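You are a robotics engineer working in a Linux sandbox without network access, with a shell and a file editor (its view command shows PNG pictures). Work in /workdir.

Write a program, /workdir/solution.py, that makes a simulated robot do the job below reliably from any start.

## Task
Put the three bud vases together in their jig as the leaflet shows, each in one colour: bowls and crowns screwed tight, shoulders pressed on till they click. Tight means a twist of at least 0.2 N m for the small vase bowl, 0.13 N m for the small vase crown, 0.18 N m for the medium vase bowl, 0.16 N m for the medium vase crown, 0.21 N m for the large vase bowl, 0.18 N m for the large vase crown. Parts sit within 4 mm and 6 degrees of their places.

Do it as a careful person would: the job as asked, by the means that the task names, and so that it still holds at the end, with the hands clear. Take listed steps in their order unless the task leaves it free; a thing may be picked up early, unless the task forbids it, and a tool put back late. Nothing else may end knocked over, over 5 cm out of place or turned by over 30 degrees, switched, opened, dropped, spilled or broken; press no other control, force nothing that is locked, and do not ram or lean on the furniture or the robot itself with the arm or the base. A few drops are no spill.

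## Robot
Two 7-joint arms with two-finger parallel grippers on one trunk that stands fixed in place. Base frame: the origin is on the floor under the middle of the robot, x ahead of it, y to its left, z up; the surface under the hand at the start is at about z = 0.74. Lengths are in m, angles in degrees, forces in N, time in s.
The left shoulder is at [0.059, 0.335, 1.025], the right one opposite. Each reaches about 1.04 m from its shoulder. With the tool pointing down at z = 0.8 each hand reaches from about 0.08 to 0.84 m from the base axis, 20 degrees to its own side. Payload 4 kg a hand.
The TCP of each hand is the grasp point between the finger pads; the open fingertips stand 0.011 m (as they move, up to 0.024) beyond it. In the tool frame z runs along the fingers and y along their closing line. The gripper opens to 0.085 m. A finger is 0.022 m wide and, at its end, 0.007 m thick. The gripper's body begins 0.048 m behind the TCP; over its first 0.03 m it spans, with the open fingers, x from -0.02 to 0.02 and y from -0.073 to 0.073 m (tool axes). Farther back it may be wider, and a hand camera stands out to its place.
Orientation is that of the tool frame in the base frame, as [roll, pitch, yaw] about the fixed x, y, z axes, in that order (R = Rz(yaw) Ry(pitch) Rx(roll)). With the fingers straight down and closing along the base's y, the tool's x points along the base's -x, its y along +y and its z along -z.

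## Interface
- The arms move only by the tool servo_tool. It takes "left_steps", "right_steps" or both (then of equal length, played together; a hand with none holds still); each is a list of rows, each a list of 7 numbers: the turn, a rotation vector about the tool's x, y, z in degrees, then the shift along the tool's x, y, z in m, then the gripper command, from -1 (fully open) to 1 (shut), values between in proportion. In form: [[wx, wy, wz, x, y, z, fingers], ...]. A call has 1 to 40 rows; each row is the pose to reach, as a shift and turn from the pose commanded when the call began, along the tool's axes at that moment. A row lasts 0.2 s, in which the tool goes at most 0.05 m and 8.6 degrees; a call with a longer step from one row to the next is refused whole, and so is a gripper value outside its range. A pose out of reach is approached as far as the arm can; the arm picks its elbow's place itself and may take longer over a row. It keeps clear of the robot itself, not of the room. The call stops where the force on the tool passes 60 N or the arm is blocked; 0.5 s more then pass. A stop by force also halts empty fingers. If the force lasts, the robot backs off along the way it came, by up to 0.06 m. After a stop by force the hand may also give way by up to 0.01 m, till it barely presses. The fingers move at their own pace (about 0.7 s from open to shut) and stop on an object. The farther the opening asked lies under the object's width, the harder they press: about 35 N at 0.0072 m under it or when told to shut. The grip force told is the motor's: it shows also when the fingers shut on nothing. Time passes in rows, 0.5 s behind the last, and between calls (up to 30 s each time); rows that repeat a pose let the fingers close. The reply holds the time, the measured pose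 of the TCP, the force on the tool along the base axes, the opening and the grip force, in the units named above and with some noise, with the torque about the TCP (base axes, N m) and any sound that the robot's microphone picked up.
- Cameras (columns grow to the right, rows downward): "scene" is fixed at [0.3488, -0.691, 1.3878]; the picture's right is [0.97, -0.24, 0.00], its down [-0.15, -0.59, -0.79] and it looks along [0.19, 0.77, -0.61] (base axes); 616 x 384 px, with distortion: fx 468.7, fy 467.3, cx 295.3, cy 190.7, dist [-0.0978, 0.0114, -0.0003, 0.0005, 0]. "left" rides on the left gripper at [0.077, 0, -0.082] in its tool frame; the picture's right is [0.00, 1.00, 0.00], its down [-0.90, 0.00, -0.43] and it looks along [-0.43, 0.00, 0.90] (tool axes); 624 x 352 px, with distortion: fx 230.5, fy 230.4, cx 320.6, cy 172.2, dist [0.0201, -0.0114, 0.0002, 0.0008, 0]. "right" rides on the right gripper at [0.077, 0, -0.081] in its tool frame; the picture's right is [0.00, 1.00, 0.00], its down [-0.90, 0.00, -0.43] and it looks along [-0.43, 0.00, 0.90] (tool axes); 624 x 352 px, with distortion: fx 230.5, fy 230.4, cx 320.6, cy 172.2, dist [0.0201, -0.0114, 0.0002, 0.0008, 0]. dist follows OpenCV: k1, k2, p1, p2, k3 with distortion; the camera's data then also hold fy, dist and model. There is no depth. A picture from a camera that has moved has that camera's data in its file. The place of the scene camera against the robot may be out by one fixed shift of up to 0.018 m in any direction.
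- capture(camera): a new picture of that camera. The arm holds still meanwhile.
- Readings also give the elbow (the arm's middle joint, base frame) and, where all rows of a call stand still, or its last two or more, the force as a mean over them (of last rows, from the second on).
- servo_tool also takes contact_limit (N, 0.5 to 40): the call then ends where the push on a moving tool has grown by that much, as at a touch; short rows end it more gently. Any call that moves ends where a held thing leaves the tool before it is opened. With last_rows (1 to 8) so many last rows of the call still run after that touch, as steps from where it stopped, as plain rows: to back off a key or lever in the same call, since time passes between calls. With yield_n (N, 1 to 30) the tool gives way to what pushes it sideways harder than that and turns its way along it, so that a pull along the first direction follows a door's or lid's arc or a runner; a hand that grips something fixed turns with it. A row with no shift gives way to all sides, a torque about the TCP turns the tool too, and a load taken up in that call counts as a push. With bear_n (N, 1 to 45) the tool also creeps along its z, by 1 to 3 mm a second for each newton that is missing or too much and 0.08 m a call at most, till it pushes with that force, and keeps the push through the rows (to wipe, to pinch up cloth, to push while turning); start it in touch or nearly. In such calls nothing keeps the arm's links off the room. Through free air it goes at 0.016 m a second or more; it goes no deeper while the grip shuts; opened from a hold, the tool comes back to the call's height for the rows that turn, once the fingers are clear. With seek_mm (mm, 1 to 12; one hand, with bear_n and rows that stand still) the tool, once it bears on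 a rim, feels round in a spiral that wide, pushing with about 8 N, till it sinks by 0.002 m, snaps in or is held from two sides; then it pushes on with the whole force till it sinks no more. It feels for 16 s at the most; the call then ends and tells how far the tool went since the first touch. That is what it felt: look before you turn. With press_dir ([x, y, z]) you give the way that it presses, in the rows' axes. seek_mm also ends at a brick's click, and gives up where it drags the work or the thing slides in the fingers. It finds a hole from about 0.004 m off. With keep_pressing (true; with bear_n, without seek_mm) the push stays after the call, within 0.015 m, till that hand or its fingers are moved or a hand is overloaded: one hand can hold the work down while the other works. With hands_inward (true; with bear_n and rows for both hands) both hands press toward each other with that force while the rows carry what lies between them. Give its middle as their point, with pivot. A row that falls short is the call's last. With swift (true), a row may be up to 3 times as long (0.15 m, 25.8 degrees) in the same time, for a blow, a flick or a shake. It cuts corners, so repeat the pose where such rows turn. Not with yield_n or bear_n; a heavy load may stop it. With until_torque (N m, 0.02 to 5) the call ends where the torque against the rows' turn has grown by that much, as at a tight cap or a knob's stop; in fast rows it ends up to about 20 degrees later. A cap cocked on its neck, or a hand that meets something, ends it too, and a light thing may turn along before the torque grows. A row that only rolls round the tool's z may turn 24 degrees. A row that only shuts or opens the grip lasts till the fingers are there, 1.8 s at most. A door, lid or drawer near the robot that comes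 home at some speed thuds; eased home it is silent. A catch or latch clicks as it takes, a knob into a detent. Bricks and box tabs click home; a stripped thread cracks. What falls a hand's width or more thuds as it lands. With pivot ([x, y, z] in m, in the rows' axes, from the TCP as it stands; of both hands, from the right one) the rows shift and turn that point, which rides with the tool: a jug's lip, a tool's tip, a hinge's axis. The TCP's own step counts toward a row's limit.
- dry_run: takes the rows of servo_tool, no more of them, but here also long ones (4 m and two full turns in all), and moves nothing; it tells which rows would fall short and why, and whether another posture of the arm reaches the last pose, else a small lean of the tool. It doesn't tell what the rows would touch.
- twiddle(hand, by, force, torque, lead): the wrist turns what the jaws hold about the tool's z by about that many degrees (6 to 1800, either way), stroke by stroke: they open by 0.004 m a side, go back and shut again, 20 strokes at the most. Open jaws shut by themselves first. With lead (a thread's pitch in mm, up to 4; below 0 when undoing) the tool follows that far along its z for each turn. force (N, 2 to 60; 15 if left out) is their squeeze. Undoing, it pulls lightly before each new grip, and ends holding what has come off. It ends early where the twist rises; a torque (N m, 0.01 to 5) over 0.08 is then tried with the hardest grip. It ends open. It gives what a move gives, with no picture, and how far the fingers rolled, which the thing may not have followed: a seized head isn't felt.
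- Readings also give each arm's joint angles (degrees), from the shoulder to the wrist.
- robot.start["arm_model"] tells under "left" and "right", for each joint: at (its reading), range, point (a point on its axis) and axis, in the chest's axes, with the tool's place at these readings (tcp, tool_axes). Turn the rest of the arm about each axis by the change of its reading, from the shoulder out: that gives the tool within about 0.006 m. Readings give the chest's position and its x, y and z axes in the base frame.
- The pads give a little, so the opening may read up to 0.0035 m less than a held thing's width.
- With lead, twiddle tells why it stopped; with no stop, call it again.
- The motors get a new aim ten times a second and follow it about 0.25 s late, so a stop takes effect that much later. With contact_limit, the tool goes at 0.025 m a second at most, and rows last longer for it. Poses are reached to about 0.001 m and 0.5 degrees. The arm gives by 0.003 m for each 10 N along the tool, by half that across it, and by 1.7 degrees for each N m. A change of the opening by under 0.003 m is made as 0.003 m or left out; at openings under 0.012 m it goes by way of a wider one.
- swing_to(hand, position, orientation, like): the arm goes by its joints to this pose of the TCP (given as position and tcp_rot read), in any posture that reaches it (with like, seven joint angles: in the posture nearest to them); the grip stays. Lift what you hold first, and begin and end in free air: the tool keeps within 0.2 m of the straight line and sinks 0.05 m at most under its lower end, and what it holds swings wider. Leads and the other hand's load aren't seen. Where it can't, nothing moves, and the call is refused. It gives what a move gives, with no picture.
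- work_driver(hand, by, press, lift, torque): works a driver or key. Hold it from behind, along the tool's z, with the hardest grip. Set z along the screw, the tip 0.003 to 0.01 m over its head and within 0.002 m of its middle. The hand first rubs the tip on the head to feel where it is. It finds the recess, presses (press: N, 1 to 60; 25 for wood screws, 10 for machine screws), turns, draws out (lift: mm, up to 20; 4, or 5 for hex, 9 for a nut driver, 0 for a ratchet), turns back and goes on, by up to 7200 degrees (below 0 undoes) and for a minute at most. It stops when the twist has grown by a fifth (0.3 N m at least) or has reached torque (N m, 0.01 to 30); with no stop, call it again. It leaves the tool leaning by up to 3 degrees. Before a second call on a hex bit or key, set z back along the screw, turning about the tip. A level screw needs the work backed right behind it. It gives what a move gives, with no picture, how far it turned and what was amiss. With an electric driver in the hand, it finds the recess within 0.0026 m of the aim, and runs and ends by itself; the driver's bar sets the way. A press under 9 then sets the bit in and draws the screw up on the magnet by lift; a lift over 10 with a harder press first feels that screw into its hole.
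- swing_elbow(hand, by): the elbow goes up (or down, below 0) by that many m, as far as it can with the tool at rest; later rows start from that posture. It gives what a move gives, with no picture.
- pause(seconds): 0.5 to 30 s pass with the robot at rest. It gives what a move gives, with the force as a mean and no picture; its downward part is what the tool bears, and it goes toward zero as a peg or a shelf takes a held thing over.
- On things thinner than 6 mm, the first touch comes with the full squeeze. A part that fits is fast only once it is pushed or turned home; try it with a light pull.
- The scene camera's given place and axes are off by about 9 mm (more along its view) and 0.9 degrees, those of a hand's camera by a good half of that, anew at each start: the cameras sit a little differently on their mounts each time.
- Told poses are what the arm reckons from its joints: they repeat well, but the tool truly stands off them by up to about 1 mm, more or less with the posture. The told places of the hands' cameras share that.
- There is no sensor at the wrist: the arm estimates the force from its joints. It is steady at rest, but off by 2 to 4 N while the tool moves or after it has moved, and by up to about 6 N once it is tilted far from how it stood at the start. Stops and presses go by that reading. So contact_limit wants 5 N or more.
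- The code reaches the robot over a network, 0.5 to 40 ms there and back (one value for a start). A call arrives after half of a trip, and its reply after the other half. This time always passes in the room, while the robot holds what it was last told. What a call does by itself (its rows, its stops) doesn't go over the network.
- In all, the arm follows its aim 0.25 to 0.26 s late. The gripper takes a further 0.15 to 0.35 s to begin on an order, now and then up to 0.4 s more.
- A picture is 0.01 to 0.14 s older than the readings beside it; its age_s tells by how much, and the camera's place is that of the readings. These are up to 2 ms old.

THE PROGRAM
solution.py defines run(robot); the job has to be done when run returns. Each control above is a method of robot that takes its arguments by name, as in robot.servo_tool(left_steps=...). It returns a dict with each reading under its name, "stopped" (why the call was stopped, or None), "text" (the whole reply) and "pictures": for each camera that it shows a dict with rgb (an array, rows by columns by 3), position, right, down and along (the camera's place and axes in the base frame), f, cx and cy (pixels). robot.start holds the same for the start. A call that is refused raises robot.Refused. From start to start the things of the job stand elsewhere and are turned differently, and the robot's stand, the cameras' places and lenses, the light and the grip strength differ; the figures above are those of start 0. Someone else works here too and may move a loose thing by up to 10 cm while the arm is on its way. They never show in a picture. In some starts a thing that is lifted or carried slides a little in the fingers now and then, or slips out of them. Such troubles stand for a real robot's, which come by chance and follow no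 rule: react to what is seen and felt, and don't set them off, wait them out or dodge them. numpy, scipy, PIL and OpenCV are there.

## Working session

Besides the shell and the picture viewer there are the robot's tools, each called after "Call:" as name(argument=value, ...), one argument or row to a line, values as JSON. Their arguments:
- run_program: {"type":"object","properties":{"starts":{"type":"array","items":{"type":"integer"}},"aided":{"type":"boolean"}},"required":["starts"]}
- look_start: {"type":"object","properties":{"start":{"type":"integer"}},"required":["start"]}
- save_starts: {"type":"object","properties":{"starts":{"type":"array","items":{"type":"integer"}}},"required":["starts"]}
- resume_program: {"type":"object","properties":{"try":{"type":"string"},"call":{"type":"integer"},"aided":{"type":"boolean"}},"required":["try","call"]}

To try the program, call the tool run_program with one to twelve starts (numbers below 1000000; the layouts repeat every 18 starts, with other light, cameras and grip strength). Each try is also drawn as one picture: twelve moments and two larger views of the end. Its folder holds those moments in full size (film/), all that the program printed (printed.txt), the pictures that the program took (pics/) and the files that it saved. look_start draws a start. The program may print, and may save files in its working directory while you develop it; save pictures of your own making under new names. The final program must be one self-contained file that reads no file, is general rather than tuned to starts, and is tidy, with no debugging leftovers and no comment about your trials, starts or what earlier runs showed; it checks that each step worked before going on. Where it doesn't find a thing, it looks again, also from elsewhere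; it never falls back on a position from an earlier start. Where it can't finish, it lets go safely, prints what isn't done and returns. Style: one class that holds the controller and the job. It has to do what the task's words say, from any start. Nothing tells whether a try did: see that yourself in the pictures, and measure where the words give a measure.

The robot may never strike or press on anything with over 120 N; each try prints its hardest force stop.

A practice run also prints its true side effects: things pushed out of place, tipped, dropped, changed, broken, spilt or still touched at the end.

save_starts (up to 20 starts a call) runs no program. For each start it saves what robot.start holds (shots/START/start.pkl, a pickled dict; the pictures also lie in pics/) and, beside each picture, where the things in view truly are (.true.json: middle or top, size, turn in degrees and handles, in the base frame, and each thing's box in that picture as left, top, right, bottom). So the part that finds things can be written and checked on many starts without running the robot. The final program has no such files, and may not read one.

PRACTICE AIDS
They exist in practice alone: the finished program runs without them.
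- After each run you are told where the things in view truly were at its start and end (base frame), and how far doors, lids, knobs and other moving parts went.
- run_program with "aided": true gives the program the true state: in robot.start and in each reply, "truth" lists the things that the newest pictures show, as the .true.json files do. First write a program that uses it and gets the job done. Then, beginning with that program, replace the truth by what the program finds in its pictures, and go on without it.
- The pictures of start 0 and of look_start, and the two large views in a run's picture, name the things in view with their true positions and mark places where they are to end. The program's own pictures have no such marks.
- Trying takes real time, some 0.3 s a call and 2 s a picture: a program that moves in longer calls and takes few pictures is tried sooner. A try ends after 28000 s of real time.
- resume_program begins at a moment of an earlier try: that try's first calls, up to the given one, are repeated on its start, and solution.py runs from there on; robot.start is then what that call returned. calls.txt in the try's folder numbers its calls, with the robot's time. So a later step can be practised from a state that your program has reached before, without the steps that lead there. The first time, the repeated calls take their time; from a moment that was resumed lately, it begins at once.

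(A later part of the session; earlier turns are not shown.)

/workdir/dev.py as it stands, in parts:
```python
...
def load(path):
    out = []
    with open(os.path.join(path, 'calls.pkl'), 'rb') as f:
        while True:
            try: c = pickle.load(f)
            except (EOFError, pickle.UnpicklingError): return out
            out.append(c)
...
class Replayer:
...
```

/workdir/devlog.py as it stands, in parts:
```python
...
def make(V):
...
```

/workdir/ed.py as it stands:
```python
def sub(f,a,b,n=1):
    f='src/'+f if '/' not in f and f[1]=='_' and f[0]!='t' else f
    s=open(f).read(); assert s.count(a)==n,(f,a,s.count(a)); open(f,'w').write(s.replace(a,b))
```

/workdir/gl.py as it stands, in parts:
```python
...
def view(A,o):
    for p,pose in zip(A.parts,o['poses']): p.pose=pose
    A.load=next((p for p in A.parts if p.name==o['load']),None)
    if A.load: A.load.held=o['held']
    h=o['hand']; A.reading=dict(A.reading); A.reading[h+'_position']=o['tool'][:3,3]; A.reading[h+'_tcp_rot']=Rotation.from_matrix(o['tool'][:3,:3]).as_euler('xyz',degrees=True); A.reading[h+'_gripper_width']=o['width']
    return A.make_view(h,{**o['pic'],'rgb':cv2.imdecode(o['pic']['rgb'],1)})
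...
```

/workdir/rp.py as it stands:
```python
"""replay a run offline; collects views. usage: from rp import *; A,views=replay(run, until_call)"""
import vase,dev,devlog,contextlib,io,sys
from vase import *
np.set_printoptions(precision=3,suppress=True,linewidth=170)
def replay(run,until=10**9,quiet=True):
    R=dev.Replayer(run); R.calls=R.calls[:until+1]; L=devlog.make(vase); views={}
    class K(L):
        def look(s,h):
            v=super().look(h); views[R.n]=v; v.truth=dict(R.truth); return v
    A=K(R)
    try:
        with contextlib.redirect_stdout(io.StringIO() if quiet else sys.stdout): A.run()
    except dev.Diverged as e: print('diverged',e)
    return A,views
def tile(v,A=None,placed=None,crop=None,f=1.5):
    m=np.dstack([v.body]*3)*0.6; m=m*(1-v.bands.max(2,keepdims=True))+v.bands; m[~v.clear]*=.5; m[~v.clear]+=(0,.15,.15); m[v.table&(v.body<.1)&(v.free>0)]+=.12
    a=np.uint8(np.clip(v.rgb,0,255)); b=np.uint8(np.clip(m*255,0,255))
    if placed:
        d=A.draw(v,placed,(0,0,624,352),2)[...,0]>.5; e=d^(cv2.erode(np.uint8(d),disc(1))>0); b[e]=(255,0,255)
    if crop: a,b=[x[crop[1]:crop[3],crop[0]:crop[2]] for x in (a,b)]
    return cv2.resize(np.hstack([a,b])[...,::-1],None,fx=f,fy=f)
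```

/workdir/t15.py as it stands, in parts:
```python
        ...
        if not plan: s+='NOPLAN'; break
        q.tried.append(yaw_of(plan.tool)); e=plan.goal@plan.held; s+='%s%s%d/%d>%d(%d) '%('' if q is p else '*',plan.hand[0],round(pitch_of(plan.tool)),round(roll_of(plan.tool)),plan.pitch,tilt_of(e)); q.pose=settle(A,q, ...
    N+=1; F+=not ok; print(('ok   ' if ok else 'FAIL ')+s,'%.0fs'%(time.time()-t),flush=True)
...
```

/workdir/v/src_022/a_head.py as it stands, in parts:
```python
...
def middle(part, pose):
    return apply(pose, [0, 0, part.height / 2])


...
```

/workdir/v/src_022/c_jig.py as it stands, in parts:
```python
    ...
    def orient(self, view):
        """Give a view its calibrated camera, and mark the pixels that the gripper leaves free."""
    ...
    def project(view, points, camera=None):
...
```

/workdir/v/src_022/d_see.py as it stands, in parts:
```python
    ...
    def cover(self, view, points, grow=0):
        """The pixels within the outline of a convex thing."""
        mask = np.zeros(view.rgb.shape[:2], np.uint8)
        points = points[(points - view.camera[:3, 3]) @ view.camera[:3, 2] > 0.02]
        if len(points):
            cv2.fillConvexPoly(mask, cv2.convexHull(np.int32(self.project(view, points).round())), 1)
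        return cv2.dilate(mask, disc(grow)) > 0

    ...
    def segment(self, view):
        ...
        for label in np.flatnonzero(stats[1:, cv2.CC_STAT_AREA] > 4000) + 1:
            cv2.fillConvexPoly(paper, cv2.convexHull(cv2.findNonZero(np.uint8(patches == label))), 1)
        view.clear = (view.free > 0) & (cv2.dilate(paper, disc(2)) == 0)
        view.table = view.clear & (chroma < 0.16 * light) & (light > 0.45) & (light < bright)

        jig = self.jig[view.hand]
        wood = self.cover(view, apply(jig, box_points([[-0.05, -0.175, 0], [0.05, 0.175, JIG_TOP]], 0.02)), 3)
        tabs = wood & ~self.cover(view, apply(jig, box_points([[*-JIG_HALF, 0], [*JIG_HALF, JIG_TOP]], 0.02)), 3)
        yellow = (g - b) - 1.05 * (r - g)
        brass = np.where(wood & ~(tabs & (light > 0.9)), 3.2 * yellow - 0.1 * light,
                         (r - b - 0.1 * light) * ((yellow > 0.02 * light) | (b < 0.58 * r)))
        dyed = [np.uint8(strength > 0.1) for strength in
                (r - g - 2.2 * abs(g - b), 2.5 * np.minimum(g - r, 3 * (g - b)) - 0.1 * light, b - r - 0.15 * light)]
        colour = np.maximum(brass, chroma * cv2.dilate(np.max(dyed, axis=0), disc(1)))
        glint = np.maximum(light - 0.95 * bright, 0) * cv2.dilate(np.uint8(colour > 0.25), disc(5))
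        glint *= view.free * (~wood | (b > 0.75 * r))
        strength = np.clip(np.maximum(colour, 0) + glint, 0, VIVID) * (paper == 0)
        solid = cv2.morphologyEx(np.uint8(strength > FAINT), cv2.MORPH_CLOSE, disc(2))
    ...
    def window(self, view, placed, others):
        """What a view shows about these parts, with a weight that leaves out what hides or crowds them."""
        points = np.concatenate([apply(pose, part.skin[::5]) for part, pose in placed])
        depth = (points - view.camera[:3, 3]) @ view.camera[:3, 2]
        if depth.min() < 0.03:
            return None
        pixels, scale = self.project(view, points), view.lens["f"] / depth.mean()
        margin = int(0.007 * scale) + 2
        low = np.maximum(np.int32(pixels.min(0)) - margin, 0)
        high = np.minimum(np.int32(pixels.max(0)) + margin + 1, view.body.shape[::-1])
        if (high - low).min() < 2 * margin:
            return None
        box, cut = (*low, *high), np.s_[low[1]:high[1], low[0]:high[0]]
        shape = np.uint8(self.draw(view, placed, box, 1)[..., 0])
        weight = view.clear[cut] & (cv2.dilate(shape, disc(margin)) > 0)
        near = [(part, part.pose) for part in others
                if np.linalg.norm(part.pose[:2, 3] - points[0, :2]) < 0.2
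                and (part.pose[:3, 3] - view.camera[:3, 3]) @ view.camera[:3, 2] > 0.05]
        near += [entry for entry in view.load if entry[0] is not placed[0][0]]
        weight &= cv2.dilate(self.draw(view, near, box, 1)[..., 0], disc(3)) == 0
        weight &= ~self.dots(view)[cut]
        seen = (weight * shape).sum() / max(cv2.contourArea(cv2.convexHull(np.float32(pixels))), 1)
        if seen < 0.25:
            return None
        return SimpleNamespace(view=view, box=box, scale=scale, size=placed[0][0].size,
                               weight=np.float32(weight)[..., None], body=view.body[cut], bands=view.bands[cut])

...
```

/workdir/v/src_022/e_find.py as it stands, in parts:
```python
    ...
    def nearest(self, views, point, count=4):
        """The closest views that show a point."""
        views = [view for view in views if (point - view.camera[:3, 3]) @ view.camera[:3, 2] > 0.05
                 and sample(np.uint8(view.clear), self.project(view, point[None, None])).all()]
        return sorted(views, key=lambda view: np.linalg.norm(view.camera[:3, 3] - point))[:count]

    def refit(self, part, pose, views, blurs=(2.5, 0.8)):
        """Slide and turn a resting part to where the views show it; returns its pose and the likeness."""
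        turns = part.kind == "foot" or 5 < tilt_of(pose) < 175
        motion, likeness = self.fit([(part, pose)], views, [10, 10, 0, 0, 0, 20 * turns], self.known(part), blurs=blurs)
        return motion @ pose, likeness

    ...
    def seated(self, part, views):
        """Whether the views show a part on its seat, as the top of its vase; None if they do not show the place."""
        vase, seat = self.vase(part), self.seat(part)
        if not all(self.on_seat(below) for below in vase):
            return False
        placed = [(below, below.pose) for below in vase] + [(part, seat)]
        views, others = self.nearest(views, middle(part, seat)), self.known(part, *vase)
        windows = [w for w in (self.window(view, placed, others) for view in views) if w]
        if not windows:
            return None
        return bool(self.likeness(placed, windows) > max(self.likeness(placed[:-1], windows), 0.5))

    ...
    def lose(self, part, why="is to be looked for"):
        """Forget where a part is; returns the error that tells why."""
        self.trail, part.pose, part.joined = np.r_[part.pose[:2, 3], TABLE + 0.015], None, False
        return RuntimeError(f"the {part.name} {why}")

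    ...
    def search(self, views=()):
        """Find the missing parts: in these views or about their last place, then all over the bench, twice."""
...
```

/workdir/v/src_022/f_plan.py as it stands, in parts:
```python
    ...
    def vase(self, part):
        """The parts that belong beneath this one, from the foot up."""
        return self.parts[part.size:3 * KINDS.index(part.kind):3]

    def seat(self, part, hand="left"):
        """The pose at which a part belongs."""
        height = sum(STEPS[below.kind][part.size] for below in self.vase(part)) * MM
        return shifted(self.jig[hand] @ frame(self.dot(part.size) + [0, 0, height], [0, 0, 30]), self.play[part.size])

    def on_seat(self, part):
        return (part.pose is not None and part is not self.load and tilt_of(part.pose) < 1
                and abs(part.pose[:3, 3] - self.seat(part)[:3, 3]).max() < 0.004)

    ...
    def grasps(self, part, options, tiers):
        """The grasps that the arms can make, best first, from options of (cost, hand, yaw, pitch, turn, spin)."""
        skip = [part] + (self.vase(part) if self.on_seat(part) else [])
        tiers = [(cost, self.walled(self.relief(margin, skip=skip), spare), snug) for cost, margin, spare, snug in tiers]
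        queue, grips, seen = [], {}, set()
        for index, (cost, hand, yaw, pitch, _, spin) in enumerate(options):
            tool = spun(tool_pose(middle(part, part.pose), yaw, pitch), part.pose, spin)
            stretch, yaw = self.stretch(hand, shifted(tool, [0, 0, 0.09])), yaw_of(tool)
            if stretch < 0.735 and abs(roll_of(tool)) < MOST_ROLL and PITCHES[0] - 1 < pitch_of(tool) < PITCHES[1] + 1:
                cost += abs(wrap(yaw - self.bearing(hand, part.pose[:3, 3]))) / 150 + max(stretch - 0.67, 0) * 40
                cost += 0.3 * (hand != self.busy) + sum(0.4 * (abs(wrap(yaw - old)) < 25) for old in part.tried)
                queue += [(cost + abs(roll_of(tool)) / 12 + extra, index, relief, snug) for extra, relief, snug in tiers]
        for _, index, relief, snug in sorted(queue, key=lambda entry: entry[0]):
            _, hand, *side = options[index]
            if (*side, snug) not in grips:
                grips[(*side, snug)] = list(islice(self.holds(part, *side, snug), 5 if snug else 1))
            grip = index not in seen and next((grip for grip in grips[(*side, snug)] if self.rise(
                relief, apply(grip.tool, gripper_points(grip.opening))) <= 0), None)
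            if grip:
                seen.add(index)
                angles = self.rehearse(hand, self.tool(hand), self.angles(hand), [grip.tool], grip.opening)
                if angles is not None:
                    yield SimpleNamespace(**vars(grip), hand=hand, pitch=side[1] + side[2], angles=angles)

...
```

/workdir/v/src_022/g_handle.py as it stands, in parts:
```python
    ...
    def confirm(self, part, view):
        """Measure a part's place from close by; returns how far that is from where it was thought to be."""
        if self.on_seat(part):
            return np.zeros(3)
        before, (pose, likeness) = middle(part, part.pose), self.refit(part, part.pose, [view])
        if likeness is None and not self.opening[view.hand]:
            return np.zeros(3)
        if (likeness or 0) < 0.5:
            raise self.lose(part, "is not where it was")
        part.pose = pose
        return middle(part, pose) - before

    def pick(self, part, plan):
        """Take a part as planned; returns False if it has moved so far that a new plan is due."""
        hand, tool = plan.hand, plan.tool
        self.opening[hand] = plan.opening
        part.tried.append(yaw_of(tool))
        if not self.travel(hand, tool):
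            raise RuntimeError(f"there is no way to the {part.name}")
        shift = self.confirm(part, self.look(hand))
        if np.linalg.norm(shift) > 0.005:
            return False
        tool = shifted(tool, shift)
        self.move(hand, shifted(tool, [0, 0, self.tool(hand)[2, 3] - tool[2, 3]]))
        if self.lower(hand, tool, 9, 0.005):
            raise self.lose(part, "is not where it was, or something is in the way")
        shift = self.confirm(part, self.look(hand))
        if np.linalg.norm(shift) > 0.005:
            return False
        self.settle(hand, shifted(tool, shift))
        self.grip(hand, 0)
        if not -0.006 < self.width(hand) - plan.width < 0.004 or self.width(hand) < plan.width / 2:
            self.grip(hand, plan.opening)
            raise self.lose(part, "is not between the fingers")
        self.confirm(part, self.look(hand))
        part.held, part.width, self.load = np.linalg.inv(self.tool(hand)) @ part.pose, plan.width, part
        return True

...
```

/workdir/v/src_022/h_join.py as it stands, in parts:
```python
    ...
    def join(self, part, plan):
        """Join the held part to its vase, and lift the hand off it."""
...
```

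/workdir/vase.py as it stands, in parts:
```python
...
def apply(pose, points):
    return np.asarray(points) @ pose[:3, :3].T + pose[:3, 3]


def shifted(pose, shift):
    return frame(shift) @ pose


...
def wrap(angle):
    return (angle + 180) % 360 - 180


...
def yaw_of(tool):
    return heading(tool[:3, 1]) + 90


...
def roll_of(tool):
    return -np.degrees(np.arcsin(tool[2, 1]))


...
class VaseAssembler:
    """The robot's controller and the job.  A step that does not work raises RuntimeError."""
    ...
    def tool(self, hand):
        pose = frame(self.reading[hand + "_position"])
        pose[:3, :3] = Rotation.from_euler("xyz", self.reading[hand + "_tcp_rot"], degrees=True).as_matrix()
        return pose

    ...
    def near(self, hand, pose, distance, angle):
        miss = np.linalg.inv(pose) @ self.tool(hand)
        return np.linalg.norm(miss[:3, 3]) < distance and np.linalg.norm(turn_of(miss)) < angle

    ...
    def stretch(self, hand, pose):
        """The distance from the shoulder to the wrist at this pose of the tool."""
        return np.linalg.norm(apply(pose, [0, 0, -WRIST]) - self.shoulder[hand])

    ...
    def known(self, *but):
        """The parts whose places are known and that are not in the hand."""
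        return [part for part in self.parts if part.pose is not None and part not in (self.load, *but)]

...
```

View /workdir/v/s.png

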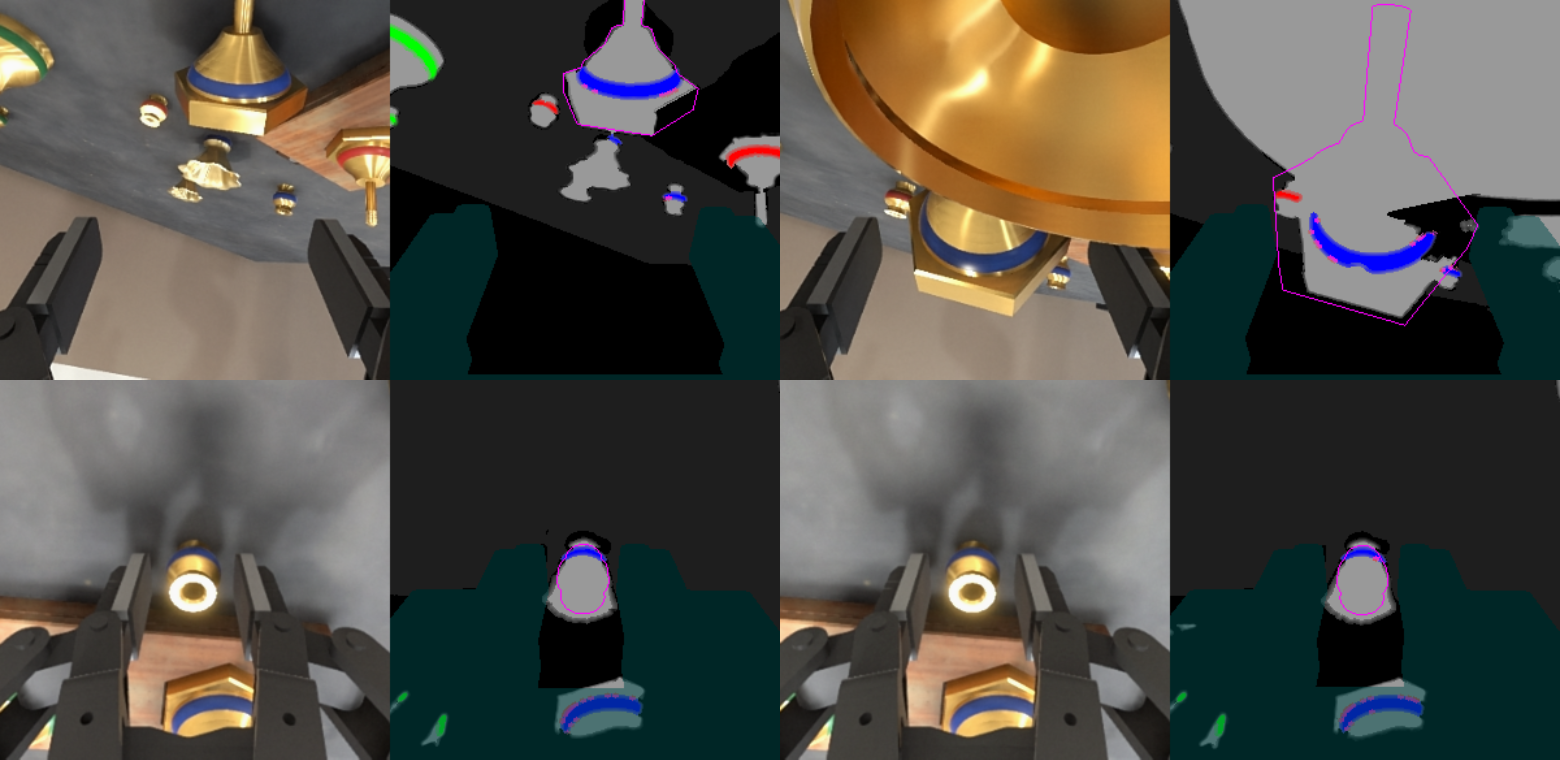

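```bash
cd /workdir; python3 - <<'E'
import re,glob,numpy as np
R=[]
for f in sorted(glob.glob('runs/01[678]_*/log.txt')+glob.glob('runs/022_*/log.txt')):
    prev=None
    for l in open(f):
        if 'PICK' in l: name=' '.join(l.split()[3:5]); k=0; errs=[]
        m=re.search(r'confirm ([\d.]+) \[(.*?)\] err\[(.*?)\] tilt (\d+)',l)
        if m:
            e=np.array(eval(m[3])); d=np.array(eval(m[2])); R.append((float(m[1]),k,np.hypot(*e[:2]),np.hypot(*d),int(m[4]),name,f[5:16])); k+=1
        m=re.search(r'confirm LOST (\S+)',l)
        if m: print('LOST',f[5:16],name,k,m[1][:5],end='; ')
print()
for k in range(3):
    for lo,hi in ((0,.01),(.01,.6),(.6,.7),(.7,.8),(.8,.9),(.9,1)):
        x=[r for r in R if r[1]==k and lo<=r[0]<hi]
        if x: print(k,lo,hi,len(x),'err mean %.2f max %.2f'%(np.mean([r[2] for r in x]),max(r[2] for r in x)),'shift mean %.2f max %.2f'%(np.mean([r[3] for r in x]),max(r[3] for r in x)))
print([(r[0],r[1],round(r[2],1),round(r[3],1),r[4],r[5]) for r in R if .01<r[0]<.66])
E
sed -n '/DROP large foot/,/PICK large foot/p' runs/022_start10/log.txt | cut -c1-200; sed -n '/DROP small stem/,/PICK medium stem/p' runs/022_start10/log.txt | cut -c1-200;  sed -n '/DROP medium bowl/,/PICK medium bowl/p' runs/022_start15/log.txt | cut -c1-200
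```

```text
LOST 016_start0/ small stem 1 -0.16; LOST 016_start3/ medium foot 0 -0.19; LOST 017_start5/ small shoulder 0 -0.08; LOST 018_start16 large shoulder 0 -0.13; LOST 022_start10 small stem 0 0.043; LOST 022_start10 large stem 1 0.474; LOST 022_start10 large stem 1 0.443; LOST 022_start10 large stem 1 0.473; LOST 022_start10 large stem 1 0.437; LOST 022_start10 large stem 1 0.431; LOST 022_start10 large stem 1 0.439; LOST 022_start10 large stem 1 0.483; LOST 022_start9/ large foot 1 0.449; LOST 022_start9/ large foot 1 0.444; LOST 022_start9/ large foot 1 0.436; LOST 022_start9/ large foot 1 0.451; LOST 022_start9/ large foot 1 0.446; LOST 022_start9/ large foot 1 0.441; LOST 022_start9/ large foot 1 0.441; LOST 022_start9/ large foot 1 0.448; LOST 022_start9/ large foot 1 0.457; 
0 0.6 0.7 5 err mean 1.80 max 2.63 shift mean 1.64 max 2.46
0 0.7 0.8 27 err mean 1.45 max 3.74 shift mean 1.29 max 3.13
0 0.8 0.9 153 err mean 1.01 max 3.10 shift mean 0.64 max 2.06
0 0.9 1 140 err mean 0.88 max 2.80 shift mean 0.77 max 5.46
1 0.6 0.7 1 err mean 0.85 max 0.85 shift mean 0.95 max 0.95
1 0.7 0.8 3 err mean 1.27 max 2.33 shift mean 1.21 max 1.39
1 0.8 0.9 94 err mean 0.96 max 2.97 shift mean 0.53 max 3.30
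1 0.9 1 209 err mean 0.92 max 2.42 shift mean 0.44 max 1.50
2 0.7 0.8 6 err mean 1.42 max 2.12 shift mean 0.52 max 1.12
2 0.8 0.9 76 err mean 1.04 max 2.42 shift mean 0.59 max 1.75
2 0.9 1 225 err mean 0.94 max 2.59 shift mean 0.57 max 1.52
[(0.63, 1, np.float64(0.9), np.float64(0.9), 0, 'small stem'), (0.62, 0, np.float64(2.6), np.float64(2.5), 0, 'medium stem')]
 233.8 #132    DROP large foot row 15 of 17 rel [-0.064, -0.11, 0.033] []
setback: the large vase foot was dropped (test)
 246.8 #138    seated large foot False [-0.18, -786.0]
 246.8 #138 recognise 3 views 9s missing ['large stem'] moved []
 246.8 #138    found large foot [0.535, -0.167, 0.747] tilt 15 err[-0.2, 0.0, -0.9] tilt 16 dyaw -1.6
 272.8 #144 recognise 3 views 2s missing [] moved []
 272.8 #144    found large stem [0.695, -0.148, 0.74] tilt 0 err[0.7, -0.5, 0.0] tilt 0
 291.4 #150    seated large foot False [-0.17, -4427.56]
 291.4 #150 recognise 3 views 8s missing [] moved []
 291.4 #150    found large foot [0.536, -0.167, 0.748] tilt 15 err[0.0, -0.0, -0.8] tilt 16 dyaw -2.2
 291.4 #150 PICK large foot right [0.521, -0.169, 0.815] yaw -29 roll 7 pitch -2->-15 w 0.008 to [0.47, -0.23]
 407.1 #212    DROP small stem row 19 of 23 rel [-0.058, 0.082, 0.082] []
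setback: the small vase stem was dropped (test)
 419.3 #218    seated small stem False [0.55, 0.59]
 419.3 #218    seated small stem False [0.55, 0.59]
 419.3 #218 recognise 3 views 12s missing ['small stem'] moved []
 448.3 #224    seated small stem False [0.59, 0.67]
 448.3 #224    seated small stem False [0.59, 0.67]
 448.3 #224 recognise 3 views 2s missing ['small stem'] moved []
 466.9 #230    seated small stem False [0.46, 0.49]
 466.9 #230    seated small stem False [0.46, 0.49]
 466.9 #230 recognise 3 views 3s missing [] moved []
 466.9 #230    found small stem [0.562, -0.094, 0.759] tilt 15 err[-0.5, -0.1, 1.8] tilt 0
 486.4 #236    seated small stem False [0.6, 0.7]
 486.4 #236    seated small stem False [0.6, 0.7]
 486.4 #236 recognise 3 views 12s missing ['small stem'] moved []
 486.4 #236 PICK small stem right [0.564, -0.096, 0.789] yaw 173 roll -4 pitch -0->-15 w 0.02 to [0.46, -0.03]
 501.1 #238    confirm LOST 0.04323435
setback: the small vase stem is not where it was
 519.3 #245    seated small stem False [0.68, 0.74]
 519.3 #245    seated small stem False [0.68, 0.74]
 519.3 #245 recognise 3 views 2s missing [] moved []
 519.3 #245    found small stem [0.565, -0.095, 0.759] tilt 0 err[0.4, -0.4, 2.9] tilt 0
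 519.3 #245 PICK small stem right [0.565, -0.095, 0.787] yaw 45 roll -0 pitch 0->0 w 0.02 to seat
 525.1 #247    confirm 0.67 [-0.6, 0.4] err[-0.1, 0.1, 2.9] tilt 0 w 0.0356
 529.9 #250    confirm 0.73 [1.2, 0.7] err[1.0, 0.8, 2.9] tilt 0 w 0.0356
 532.6 #253    confirm 0.76 [-1.0, 0.5] err[0.0, 1.3, 2.9] tilt 0 w 0.0202
 537.5 #257    measure 0.80 [0.0, -0.5] err[0.2, -0.6, -0.6] tilt 0 dyaw 0.0 | held err[0.7, 1.6, 3.8] tilt 0
 544.4 #261    servo {'contact_limit': 6} gap 3.5 F [1.0, -0.1, 0.4] ['stopped in row 16  touch']
joined the small vase stem
 547.3 #263 PICK medium stem left [0.714, 0.047, 0.769] yaw -24 roll -0 pitch 10->10 w 0.02 to [0.45, -0.01]
 656.0 #314    DROP medium bowl row 17 of 20 rel [-0.065, -0.001, 0.088] []
setback: the medium vase bowl was dropped (test)
 668.9 #320    seated medium bowl False [0.33, 0.78]
 668.9 #320    seated medium bowl False [0.33, 0.78]
 668.9 #320 recognise 3 views 0s missing ['medium bowl'] moved []
 693.1 #335    square_up left [-24.0, 10.0, -27.0, 98.0, 5.0, 74.0, -4.0] [-8.0, 9.0, -8.0, 98.0, 2.0, 73.0, 0.0] []
 708.5 #347    seated medium bowl False [0.34, 0.77]
 708.5 #347 recognise 12 views 2s missing [] moved []
 708.5 #347    found medium bowl [0.411, 0.031, 0.749] tilt 61 err[-0.8, -1.2, -0.2] tilt 58
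 715.7 #349    square_up right [-98.0, 0.0, -66.0, 108.0, 0.0, 72.0, 32.0] [-98.0, 0.0, -66.0, 108.0, 0.0, 72.0, 32.0] []
 730.2 #355 recognise 3 views 1s missing [] moved []
 730.2 #355    found medium bowl [0.411, 0.031, 0.749] tilt 60 err[-0.9, -1.1, -0.1] tilt 58
 730.2 #355 PICK medium bowl right [0.435, 0.044, 0.777] yaw 29 roll -0 pitch 0->60 w 0.052 to [0.4, 0.04]
```

```bash
cd /workdir; for f in runs/01[678]_*/log.txt runs/022_*/log.txt; do echo -n "${f:5:11} measure: "; grep -o "measure [0-9.]*" $f | awk '{print $2}' | sort -n | head -4 | tr '\n' ' '; echo -n " | crowns seated: "; grep "seated.*crown True" $f | grep -o "\[.*\]" | tail -3 | tr '\n' ' '; echo; done; python3 - <<'E'
from rp import *
A,V=replay('runs/022_start10',218)
ims=[tile(V[n],A,[(p,p.pose) for p in A.parts[:3]],crop=(150,0,470,300),f=1.2) for n in sorted(V)[-4:]]
cv2.imwrite('v/s.png',np.vstack([np.hstack(ims[:2]),np.hstack(ims[2:])]))
pickle=__import__('pickle'); pickle.dump([V[n].rgb for n in sorted(V)[-4:]],open('v/tmp.pkl','wb'))
E
```

```text
016_start0/ measure: 0.75 0.79 0.80 0.81  | crowns seated: 
016_start1/ measure: 0.71 0.72 0.76 0.82  | crowns seated: 
016_start12 measure:  | crowns seated: 
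016_start13 measure: 0.71 0.72 0.75 0.77  | crowns seated: 
016_start3/ measure: 0.74 0.75 0.76 0.78  | crowns seated: 
016_start5/ measure:  | crowns seated: 
017_start1/ measure: 0.73 0.74 0.78 0.81  | crowns seated: 
017_start5/ measure: 0.75 0.76 0.79 0.79  | crowns seated: 
018_start11 measure: 0.71 0.74 0.74 0.80  | crowns seated: [0.72, 0.34] [0.81, 0.45] [0.82, 0.15] 
018_start12 measure: 0.78 0.79 0.82 0.83  | crowns seated: [0.69, 0.34] [0.84, 0.52] [0.82, 0.22] 
018_start14 measure: 0.70 0.74 0.76 0.80  | crowns seated: [0.74, 0.26] [0.84, 0.51] [0.75, 0.29] 
018_start16 measure: 0.76 0.76 0.76 0.79  | crowns seated: [0.73, 0.19] [0.84, 0.52] [0.79, 0.31] 
022_start10 measure: 0.67 0.76 0.76 0.77  | crowns seated: [0.82, 0.35] [0.75, 0.43] [0.8, 0.36] 
022_start15 measure: 0.78 0.78 0.78 0.83  | crowns seated: [0.8, 0.29] [0.85, 0.57] [0.81, 0.33] 
022_start8/ measure: 0.74 0.77 0.77 0.78  | crowns seated: [0.79, 0.23] [0.87, 0.58] [0.82, 0.33] 
022_start9/ measure:  | crowns seated: 
diverged 219 servo_tool
```

View /workdir/v/s.png

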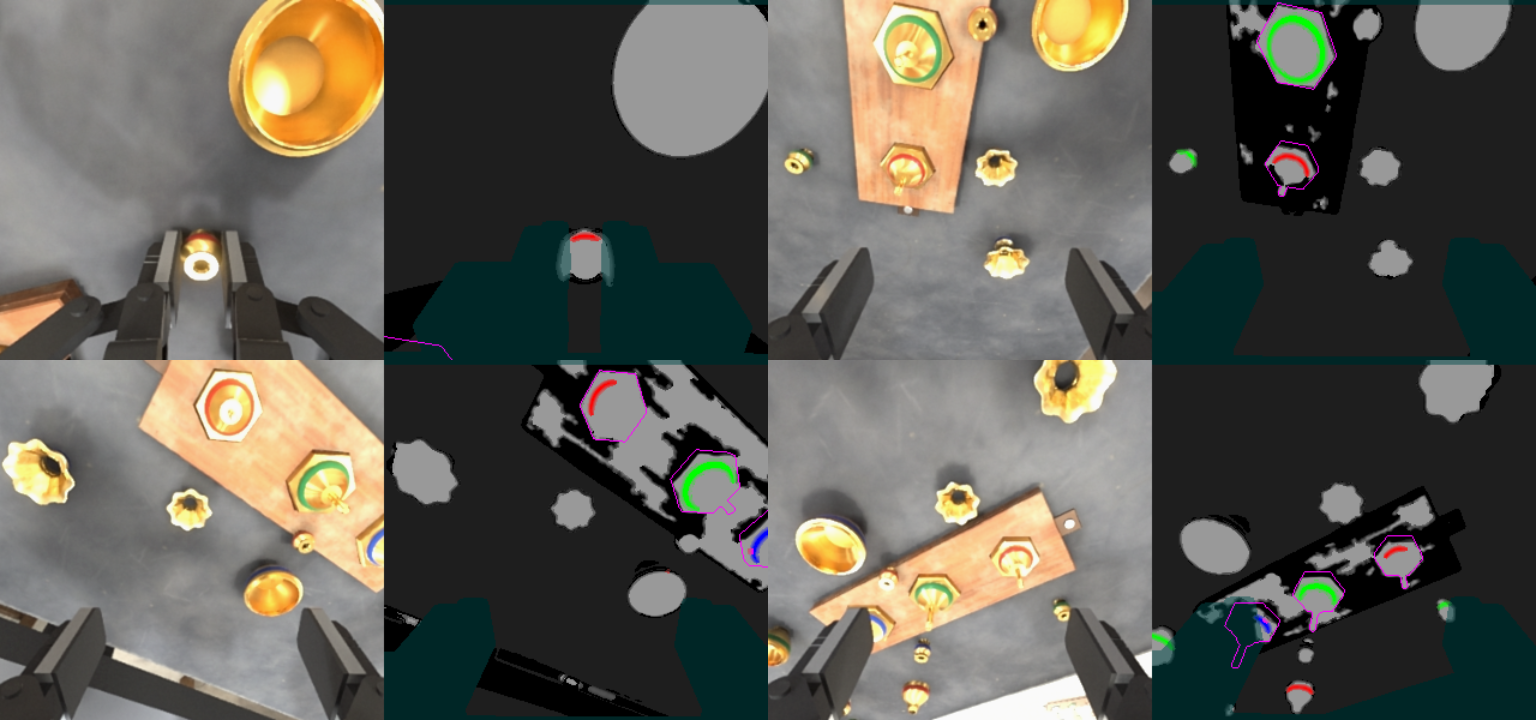

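```bash
cd /workdir; sed -n 1,75p src/c_jig.py; python3 - <<'E'
import pickle,numpy as np
V=pickle.load(open('v/tmp.pkl','rb'))
for v,pts in ((V[2],[(300,50),(330,60),(400,130),(350,100),(290,45)]),):
    for x,y in pts: print(x,y,v[y-2:y+3,x-2:x+3].mean((0,1)).round())
E
```

```text
    # ------------------------------------------------------------------ pictures

    def look(self, hand):
        return self.make_view(hand, self.robot.capture(camera=hand)["pictures"][hand])

    def make_view(self, hand, picture):
        """A picture with its camera, and with the state of the hand that took it."""
        told = frame(picture["position"])
        told[:3, :3] = Rotation.from_matrix(np.c_[picture["right"], picture["down"], picture["along"]]).as_matrix()
        view = SimpleNamespace(hand=hand, told=told, lens=picture, tool=self.tool(hand), width=self.width(hand),
                               load=[(self.load, self.tool(hand) @ self.load.held)] if self.load else [])
        self.orient(view)
        return view

    def orient(self, view):
        """Give a view its calibrated camera, and mark the pixels that the gripper leaves free."""
        view.camera = view.told @ self.mount[view.hand]
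        view.free = np.ones(view.lens["rgb"].shape[:2], np.uint8)
        for box in gripper_boxes(view.width):
            corners = self.project(view, apply(view.tool, box_points(box, 1)))
            cv2.fillConvexPoly(view.free, cv2.convexHull(np.int32(corners)), 0)
        view.free = cv2.erode(view.free, disc(4), borderValue=0)
        self.balance(view)
        if self.jig:
            self.segment(view)

    def balance(self, view):
        """Balance a view's colours so that the table is a neutral grey."""
        lens, (rows, columns) = view.lens, np.indices(view.free.shape)[:, :270:3, ::3]
        rays = np.dstack([columns - lens["cx"], rows - lens["cy"], 0 * rows + lens["f"]]) @ view.camera[:3, :3].T
        spots = view.camera[:3, 3] + rays * (TABLE - view.camera[2, 3]) / np.minimum(rays[..., 2:], -1)
        colours = np.float32(lens["rgb"][rows, columns])
        high = colours.max(2)
        dull = (np.ptp(colours, axis=2) < 0.27 * high) & (high < 165) & (view.free[rows, columns] > 0)
        choices = dull & self.ground[cells(spots)], dull & (rows < 200), rows < 200
        grey = np.median(colours[next(choice for choice in choices if choice.sum() > 600)], axis=0) + 0.5
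        view.rgb, view.grey = np.minimum(np.float32(lens["rgb"]) / grey, 255 / grey.max()) * grey.mean(), grey.mean()

    @staticmethod
    def project(view, points, camera=None):
        camera = view.camera if camera is None else camera
        local = (points - camera[:3, 3]) @ camera[:3, :3]
        x, y = (local[..., i] / np.maximum(local[..., 2], 1e-3) for i in (0, 1))
        k1, k2, p1, p2, k3 = view.lens.get("dist", np.zeros(5))
        r = np.minimum(x * x + y * y, 3)
        gain = 1 + r * (k1 + r * (k2 + r * k3))
        u = x * gain + 2 * p1 * x * y + p2 * (r + 2 * np.minimum(x * x, 3))
        v = y * gain + 2 * p2 * x * y + p1 * (r + 2 * np.minimum(y * y, 3))
        return np.stack([view.lens["cx"] + view.lens["f"] * u,
                         view.lens["cy"] + view.lens.get("fy", view.lens["f"]) * v], -1)

    # ------------------------------------------------------------------ the jig and the cameras' mounts

    @staticmethod
    def dot(size):
        return np.array([0, (1 - size) * POCKET_PITCH, POCKET_FLOOR])

    def spot_jig(self, view):
        """The jig's rough pose from one picture, or None: a wooden oblong with its three dots in a row."""
        cell = 0.003
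        x, y = np.meshgrid(np.arange(0.2, 1.0, cell), np.arange(-0.6, 0.6, cell), indexing="ij")
        pixels = self.project(view, np.dstack([x, y, 0 * x + TABLE + JIG_TOP]))
        r, g, b = np.moveaxis(sample(view.rgb, pixels) + 1, 2, 0)
        seen = sample(view.free, pixels) > 0
        wood = np.float32(seen & (r > 1.15 * g) & (g > 1.1 * b) & (g - b < 1.2 * (r - g)))
        bare = np.float32(seen & (np.ptp([r, g, b], axis=0) < 0.2 * r))
        blue = np.float32(seen & (b > 1.2 * r))
        offsets = np.dstack(np.meshgrid(*[np.arange(-60, 61) * cell] * 2, indexing="ij"))
        best = (0, None)
        for yaw in range(0, 360, 4):
            local = offsets @ frame(turn=[0, 0, yaw])[:2, :2]
            beyond = (abs(local) - JIG_HALF).max(2)
            board, rim = np.float32(beyond < 0), np.float32((beyond > 0) & (beyond < 0.02))
            end = np.float32(np.linalg.norm(local - self.dot(2)[:2], axis=2) < 0.02)
300 50 [249. 212. 163.]
330 60 [243. 215. 178.]
400 130 [243. 192. 143.]
350 100 [249. 200. 140.]
290 45 [249. 236. 187.]
```

```bash
cd /workdir; cat > t17.py <<'E'
"""collect (state, call) samples of measure/seated/confirm from a replay -> v/smp_<run>.pkl"""
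from rp import *
import pickle,copy
run=sys.argv[1]; R=dev.Replayer('runs/'+run); L=devlog.make(vase); out=[]
def lite(v): return SimpleNamespace(hand=v.hand,told=v.told,lens=v.lens,tool=v.tool,width=v.width,load=[(A.parts.index(p),q) for p,q in v.load])
class K(L):
    def keep(s,what,part,views,hand=None):
        out.append(dict(what=what,n=R.n,i=s.parts.index(part),hand=hand,views=[lite(v) for v in views],jig=dict(s.jig),mount=dict(s.mount),ground=s.ground,play=s.play.copy(),poses=[p.pose for p in s.parts],load=s.load and s.parts.index(s.load),truth=R.truth.get(part.name)))
    def measure(s,hand,vase,views): s.keep('measure',vase[-1],views,hand); return super().measure(hand,vase,views)
    def confirm(s,part,view): s.keep('confirm',part,[view]); return super().confirm(part,view)
    def seated(s,part,views):
        if not out or out[-1]['n']!=R.n or out[-1]['i']!=s.parts.index(part): s.keep('seated',part,s.nearest(views,middle(part,s.seat(part))))
        return super().seated(part,views)
A=K(R)
try:
    with contextlib.redirect_stdout(io.StringIO()): A.run()
except (dev.Diverged,devlog.Cut) as e: print('diverged',e)
pickle.dump((R.start,out),open(f'v/smp_{run}.pkl','wb')); print(run,R.n,len(out))
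E
sed -i 's/^TORTURE=.*/TORTURE=os.path.exists("\/workdir\/TORTURE")/' devlog.py; (timeout 500 python3 t17.py 022_start10 & (timeout 250 python3 t17.py 022_start15; timeout 250 python3 t17.py 022_start8); wait)
```

```text
022_start15 736 118
022_start8 723 119
022_start10 973 177
```

```bash
cd /workdir; cp vase.py v/vase_022.py; python3 - <<'E'
from ed import sub
sub('d_see.py','''        yellow = (g - b) - 1.05 * (r - g)
''','''        clipped = r > 0.96 * view.white / view.grey          # there the wood is redder than it shows
        yellow = (g - b) - 1.05 * np.maximum(r - g, clipped * 1.2 * np.minimum(g - b, 0.3 * g))
''')
sub('c_jig.py','''        view.rgb, view.grey = np.minimum(np.float32(lens["rgb"]) / grey, 255 / grey.max()) * grey.mean(), grey.mean()
''','''        view.grey, view.white = grey.mean(), 255 * grey.mean() / grey.max()
        view.rgb = np.minimum(np.float32(lens["rgb"]) / grey * view.grey, view.white)
''')
sub('d_see.py','''        near = [(part, part.pose) for part in others
                if np.linalg.norm(part.pose[:2, 3] - points[0, :2]) < 0.2
                and (part.pose[:3, 3] - view.camera[:3, 3]) @ view.camera[:3, 2] > 0.05]
        near += [entry for entry in view.load if entry[0] is not placed[0][0]]
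''','''        near = [entry for entry in view.load if entry[0] is not placed[0][0]]
        for part in others:
            if np.linalg.norm(part.pose[:2, 3] - points[0, :2]) < 0.2:
                if (middle(part, part.pose) - view.camera[:3, 3]) @ view.camera[:3, 2] > 0.06:
                    near.append((part, part.pose))
                else:
                    weight &= ~self.cover(view, apply(part.pose, part.skin[::5]), 3)[cut]
''')
sub('g_handle.py','''        """Measure a part's place from close by; returns how far that is from where it was thought to be."""
        if self.on_seat(part):
            return np.zeros(3)
        before, (pose, likeness) = middle(part, part.pose), self.refit(part, part.pose, [view])
        if likeness is None and not self.opening[view.hand]:
            return np.zeros(3)
        if (likeness or 0) < 0.5:
            raise self.lose(part, "is not where it was")
        part.pose = pose
        return middle(part, pose) - before
''','''        """Measure a part's place from close by; returns how far that is from where it was thought to be.

        A view in which it is hidden or unclear changes nothing.
        """
        before = middle(part, part.pose)
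        pose, likeness = (None, None) if self.on_seat(part) else self.refit(part, part.pose, [view])
        if likeness is not None and likeness < 0.25:
            raise self.lose(part, "is not where it was")
        if likeness is not None and likeness > 0.6:
            part.pose = pose
        return middle(part, part.pose) - before
''')
sub('g_handle.py','part.tried.append(yaw_of(tool))','part.tried.append(tool)')
sub('f_plan.py','''            stretch, yaw = self.stretch(hand, shifted(tool, [0, 0, 0.09])), yaw_of(tool)
''','''            stretch, yaw = self.stretch(hand, shifted(tool, [0, 0, 0.09])), yaw_of(tool)
            repeats = sum((old[:3, :3] * tool[:3, :3]).sum() > 1 + 2 * np.cos(np.radians(25)) for old in tried)
''')
sub('f_plan.py','''                cost += 0.3 * (hand != self.busy) + sum(0.4 * (abs(wrap(yaw - old)) < 25) for old in part.tried)
                queue += [(cost + abs(roll_of(tool)) / 12 + extra, index, relief, snug) for extra, relief, snug in tiers]
''','''                cost += 0.3 * (hand != self.busy) + abs(roll_of(tool)) / 12 + 1.5 * repeats ** 2
                queue += [(cost + extra, index, relief, snug) for extra, relief, snug in tiers]
''')
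sub('f_plan.py','''        queue, grips, seen = [], {}, set()
''','''        tried = [old for old, place in part.tried if np.linalg.norm(place - part.pose[:3, 3]) < 0.01]
        queue, grips, seen = [], {}, set()
''')
sub('g_handle.py','part.tried.append(tool)','part.tried.append((tool, part.pose[:3, 3]))')
sub('e_find.py','max(self.likeness(placed[:-1], windows), 0.5))','max(self.likeness(placed[:-1], windows), 0.4))')
sub('./t15.py','q.tried.append(yaw_of(plan.tool))','q.tried.append((plan.tool,q.pose[:3,3]))')
E
python3 build.py; cat > t18.py <<'E'
"""compare likeness old/new on samples"""
import sys,pickle,importlib,numpy as np; sys.path.insert(0,'v')
from types import SimpleNamespace
def ev(M,start,S):
    A=M.VaseAssembler(SimpleNamespace(start=start,Refused=KeyError)); A.jig,A.mount,A.ground,A.play=S['jig'],S['mount'],S['ground'],S['play'].copy()
    for p,q in zip(A.parts,S['poses']): p.pose=q
    A.load=A.parts[S['load']] if S['load'] else None; p=A.parts[S['i']]; V=[]
    for v in S['views']:
        v=SimpleNamespace(**vars(v)); v.load=[(A.parts[i],q) for i,q in v.load]; A.orient(v); V.append(v)
    if S['what']=='measure':
        l=A.measure(S['hand'],A.vase(p)+[p],V); e=M.middle(p,p.pose)-S['truth']['centre']; return [l,*(e[:2]*1000)],A,V
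    if S['what']=='confirm':
        q,l=A.refit(p,p.pose,V); e=M.middle(p,q)-S['truth']['centre']; return [l or 0,*(e[:2]*1000)],A,V
    vase=A.vase(p)
    if not all(A.on_seat(b) for b in vase): return [0,0,0],A,V
    placed=[(b,b.pose) for b in vase]+[(p,A.seat(p))]; W=[w for w in (A.window(v,placed,A.known(p,*vase)) for v in V) if w]
    return [A.likeness(placed,W),max(A.likeness(placed[:-1],W),-1),0],A,V
if __name__=='__main__':
    old,new=importlib.import_module('vase_022'),importlib.import_module('vase')
    for run in sys.argv[1:]:
        start,out=pickle.load(open(f'v/smp_{run}.pkl','rb'))
        for what in ('measure','confirm','seated'):
            X=[S for S in out if S['what']==what]; R=np.array([[ev(M,start,S)[0] for M in (old,new)] for S in X])
            print(run,what,len(X),'mean',R[:,:,0].mean(0).round(3),'sd',R[:,:,1:].std(0).round(2).tolist(),'changed:',[(S['n'],S['i'],r[:,:2].round(2).tolist()) for S,r in zip(X,R) if abs(r[0,0]-r[1,0])>.04],flush=True)
E
(timeout 500 python3 t18.py 022_start10 & timeout 500 python3 t18.py 022_start15 022_start8; wait) | cut -c1-900
```

```text
022_start15 measure 12 mean [0.846 0.84 ] sd [[0.33, 0.52], [0.44, 0.54]] changed: []
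022_start10 measure 12 mean [0.796 0.822] sd [[0.48, 0.58], [0.66, 0.46]] changed: [(701, 7, [[0.67, 1.29], [0.86, -1.17]]), (914, 10, [[0.76, -0.13], [0.82, -0.06]])]
022_start15 confirm 96 mean [0.905 0.904] sd [[0.43, 0.44], [0.44, 0.45]] changed: []
022_start15 seated 10 mean [0.709 0.704] sd [[0.25, 0.0], [0.24, 0.0]] changed: []
022_start8 measure 12 mean [0.822 0.82 ] sd [[0.43, 0.43], [0.42, 0.42]] changed: []
022_start10 confirm 132 mean [0.849 0.851] sd [[0.97, 0.52], [0.88, 0.46]] changed: [(238, 3, [[0.04, 5.12], [0.48, 1.1]]), (542, 7, [[0.95, 0.06], [0.85, -0.33]])]
022_start10 seated 33 mean [0.548 0.553] sd [[0.46, 0.0], [0.46, 0.0]] changed: [(138, 2, [[-0.18, -1.0], [-0.1, -1.0]]), (150, 2, [[-0.17, -1.0], [-0.09, -1.0]]), (224, 3, [[0.59, 0.67], [0.5, 0.57]]), (236, 3, [[0.6, 0.7], [0.47, 0.56]]), (245, 3, [[0.68, 0.74], [0.61, 0.67]]), (292, 4, [[0.39, 0.39], [0.68, 0.73]]), (322, 4, [[0.46, 0.49], [0.63, 0.71]]), (328, 4, [[0.57, 0.59], [0.63, 0.75]]), (485, 6, [[0.33, 0.61], [0.29, 0.55]]), (973, 13, [[0.75, 0.43], [0.82, 0.6]]), (973, 14, [[0.8, 0.36], [0.75, 0.37]])]
022_start8 confirm 96 mean [0.896 0.896] sd [[0.67, 0.55], [0.67, 0.56]] changed: []
022_start8 seated 11 mean [0.708 0.708] sd [[0.26, 0.0], [0.26, 0.0]] changed: []
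```

```bash
cd /workdir; cat > t19.py <<'E'
from t18 import *
import cv2
from rp import tile
old,new=importlib.import_module('vase_022'),importlib.import_module('vase')
start,out=pickle.load(open('v/smp_022_start10.pkl','rb')); rows=[]
for n,k in ((701,0),(701,1),(236,0),(292,0)):
    S=[S for S in out if S['n']==n][0]; ims=[]
    for M in (old,new):
        r,A,V=ev(M,start,S); v=V[k]; p=A.parts[S['i']]; c=A.project(v,A.seat(p)[:3,3]).astype(int); x=int(np.clip(c[0]-110,0,404)); y=int(np.clip(c[1]-100,0,152))
        t=tile(v,A,[(q,A.seat(q)) for q in A.vase(p)+[p]*(S['what']=='measure')],crop=(x,y,x+220,y+200),f=1.15); ims.append(t if M is old else t[:,t.shape[1]//2:])
    rows.append(np.hstack(ims)); print(v.white,v.grey)
cv2.imwrite('v/s.png',np.vstack([np.hstack(rows[:2]),np.hstack(rows[2:])]))
E
python3 t19.py
```

```text
249.35216 147.16667
251.12167 129.5
249.63158 139.5
249.15808 142.16667
```

View /workdir/v/s.png

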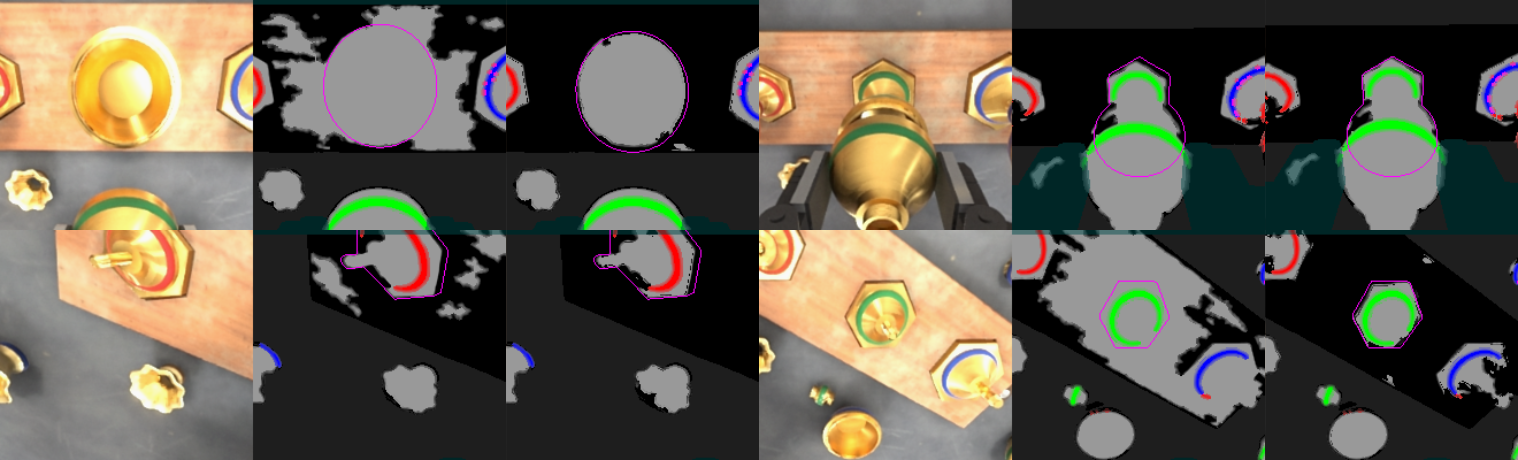

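```bash
cd /workdir; python3 - <<'E'
from ed import sub
sub('d_see.py','''        clipped = r > 0.96 * view.white / view.grey          # there the wood is redder than it shows
''','''        white = view.white / view.grey
        clipped = wood & (r > 0.96 * white) & (g < 0.93 * white)      # wood there is redder than it shows
''')
E
python3 build.py; python3 t19.py; (timeout 500 python3 t18.py 022_start10 & timeout 500 python3 t18.py 022_start15; wait) | cut -c1-900
```

```text
249.35216 147.16667
251.12167 129.5
249.63158 139.5
249.15808 142.16667
022_start10 measure 12 mean [0.796 0.825] sd [[0.48, 0.58], [0.45, 0.55]] changed: [(701, 7, [[0.67, 1.29], [0.84, 0.63]]), (764, 8, [[0.87, 0.41], [0.91, -0.26]]), (914, 10, [[0.76, -0.13], [0.82, -0.07]])]
022_start15 measure 12 mean [0.846 0.843] sd [[0.33, 0.52], [0.35, 0.52]] changed: []
022_start15 confirm 96 mean [0.905 0.905] sd [[0.43, 0.44], [0.43, 0.44]] changed: []
022_start15 seated 10 mean [0.709 0.707] sd [[0.25, 0.0], [0.25, 0.0]] changed: []
022_start10 confirm 132 mean [0.849 0.853] sd [[0.97, 0.52], [0.87, 0.44]] changed: [(238, 3, [[0.04, 5.12], [0.54, 1.34]])]
022_start10 seated 33 mean [0.548 0.576] sd [[0.46, 0.0], [0.47, 0.0]] changed: [(138, 2, [[-0.18, -1.0], [-0.1, -1.0]]), (150, 2, [[-0.17, -1.0], [-0.11, -1.0]]), (218, 3, [[0.55, 0.59], [0.67, 0.72]]), (230, 3, [[0.46, 0.49], [0.51, 0.61]]), (292, 4, [[0.39, 0.39], [0.69, 0.74]]), (322, 4, [[0.46, 0.49], [0.71, 0.79]]), (328, 4, [[0.57, 0.59], [0.68, 0.81]]), (485, 6, [[0.33, 0.61], [0.29, 0.55]]), (973, 13, [[0.75, 0.43], [0.83, 0.56]])]
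```

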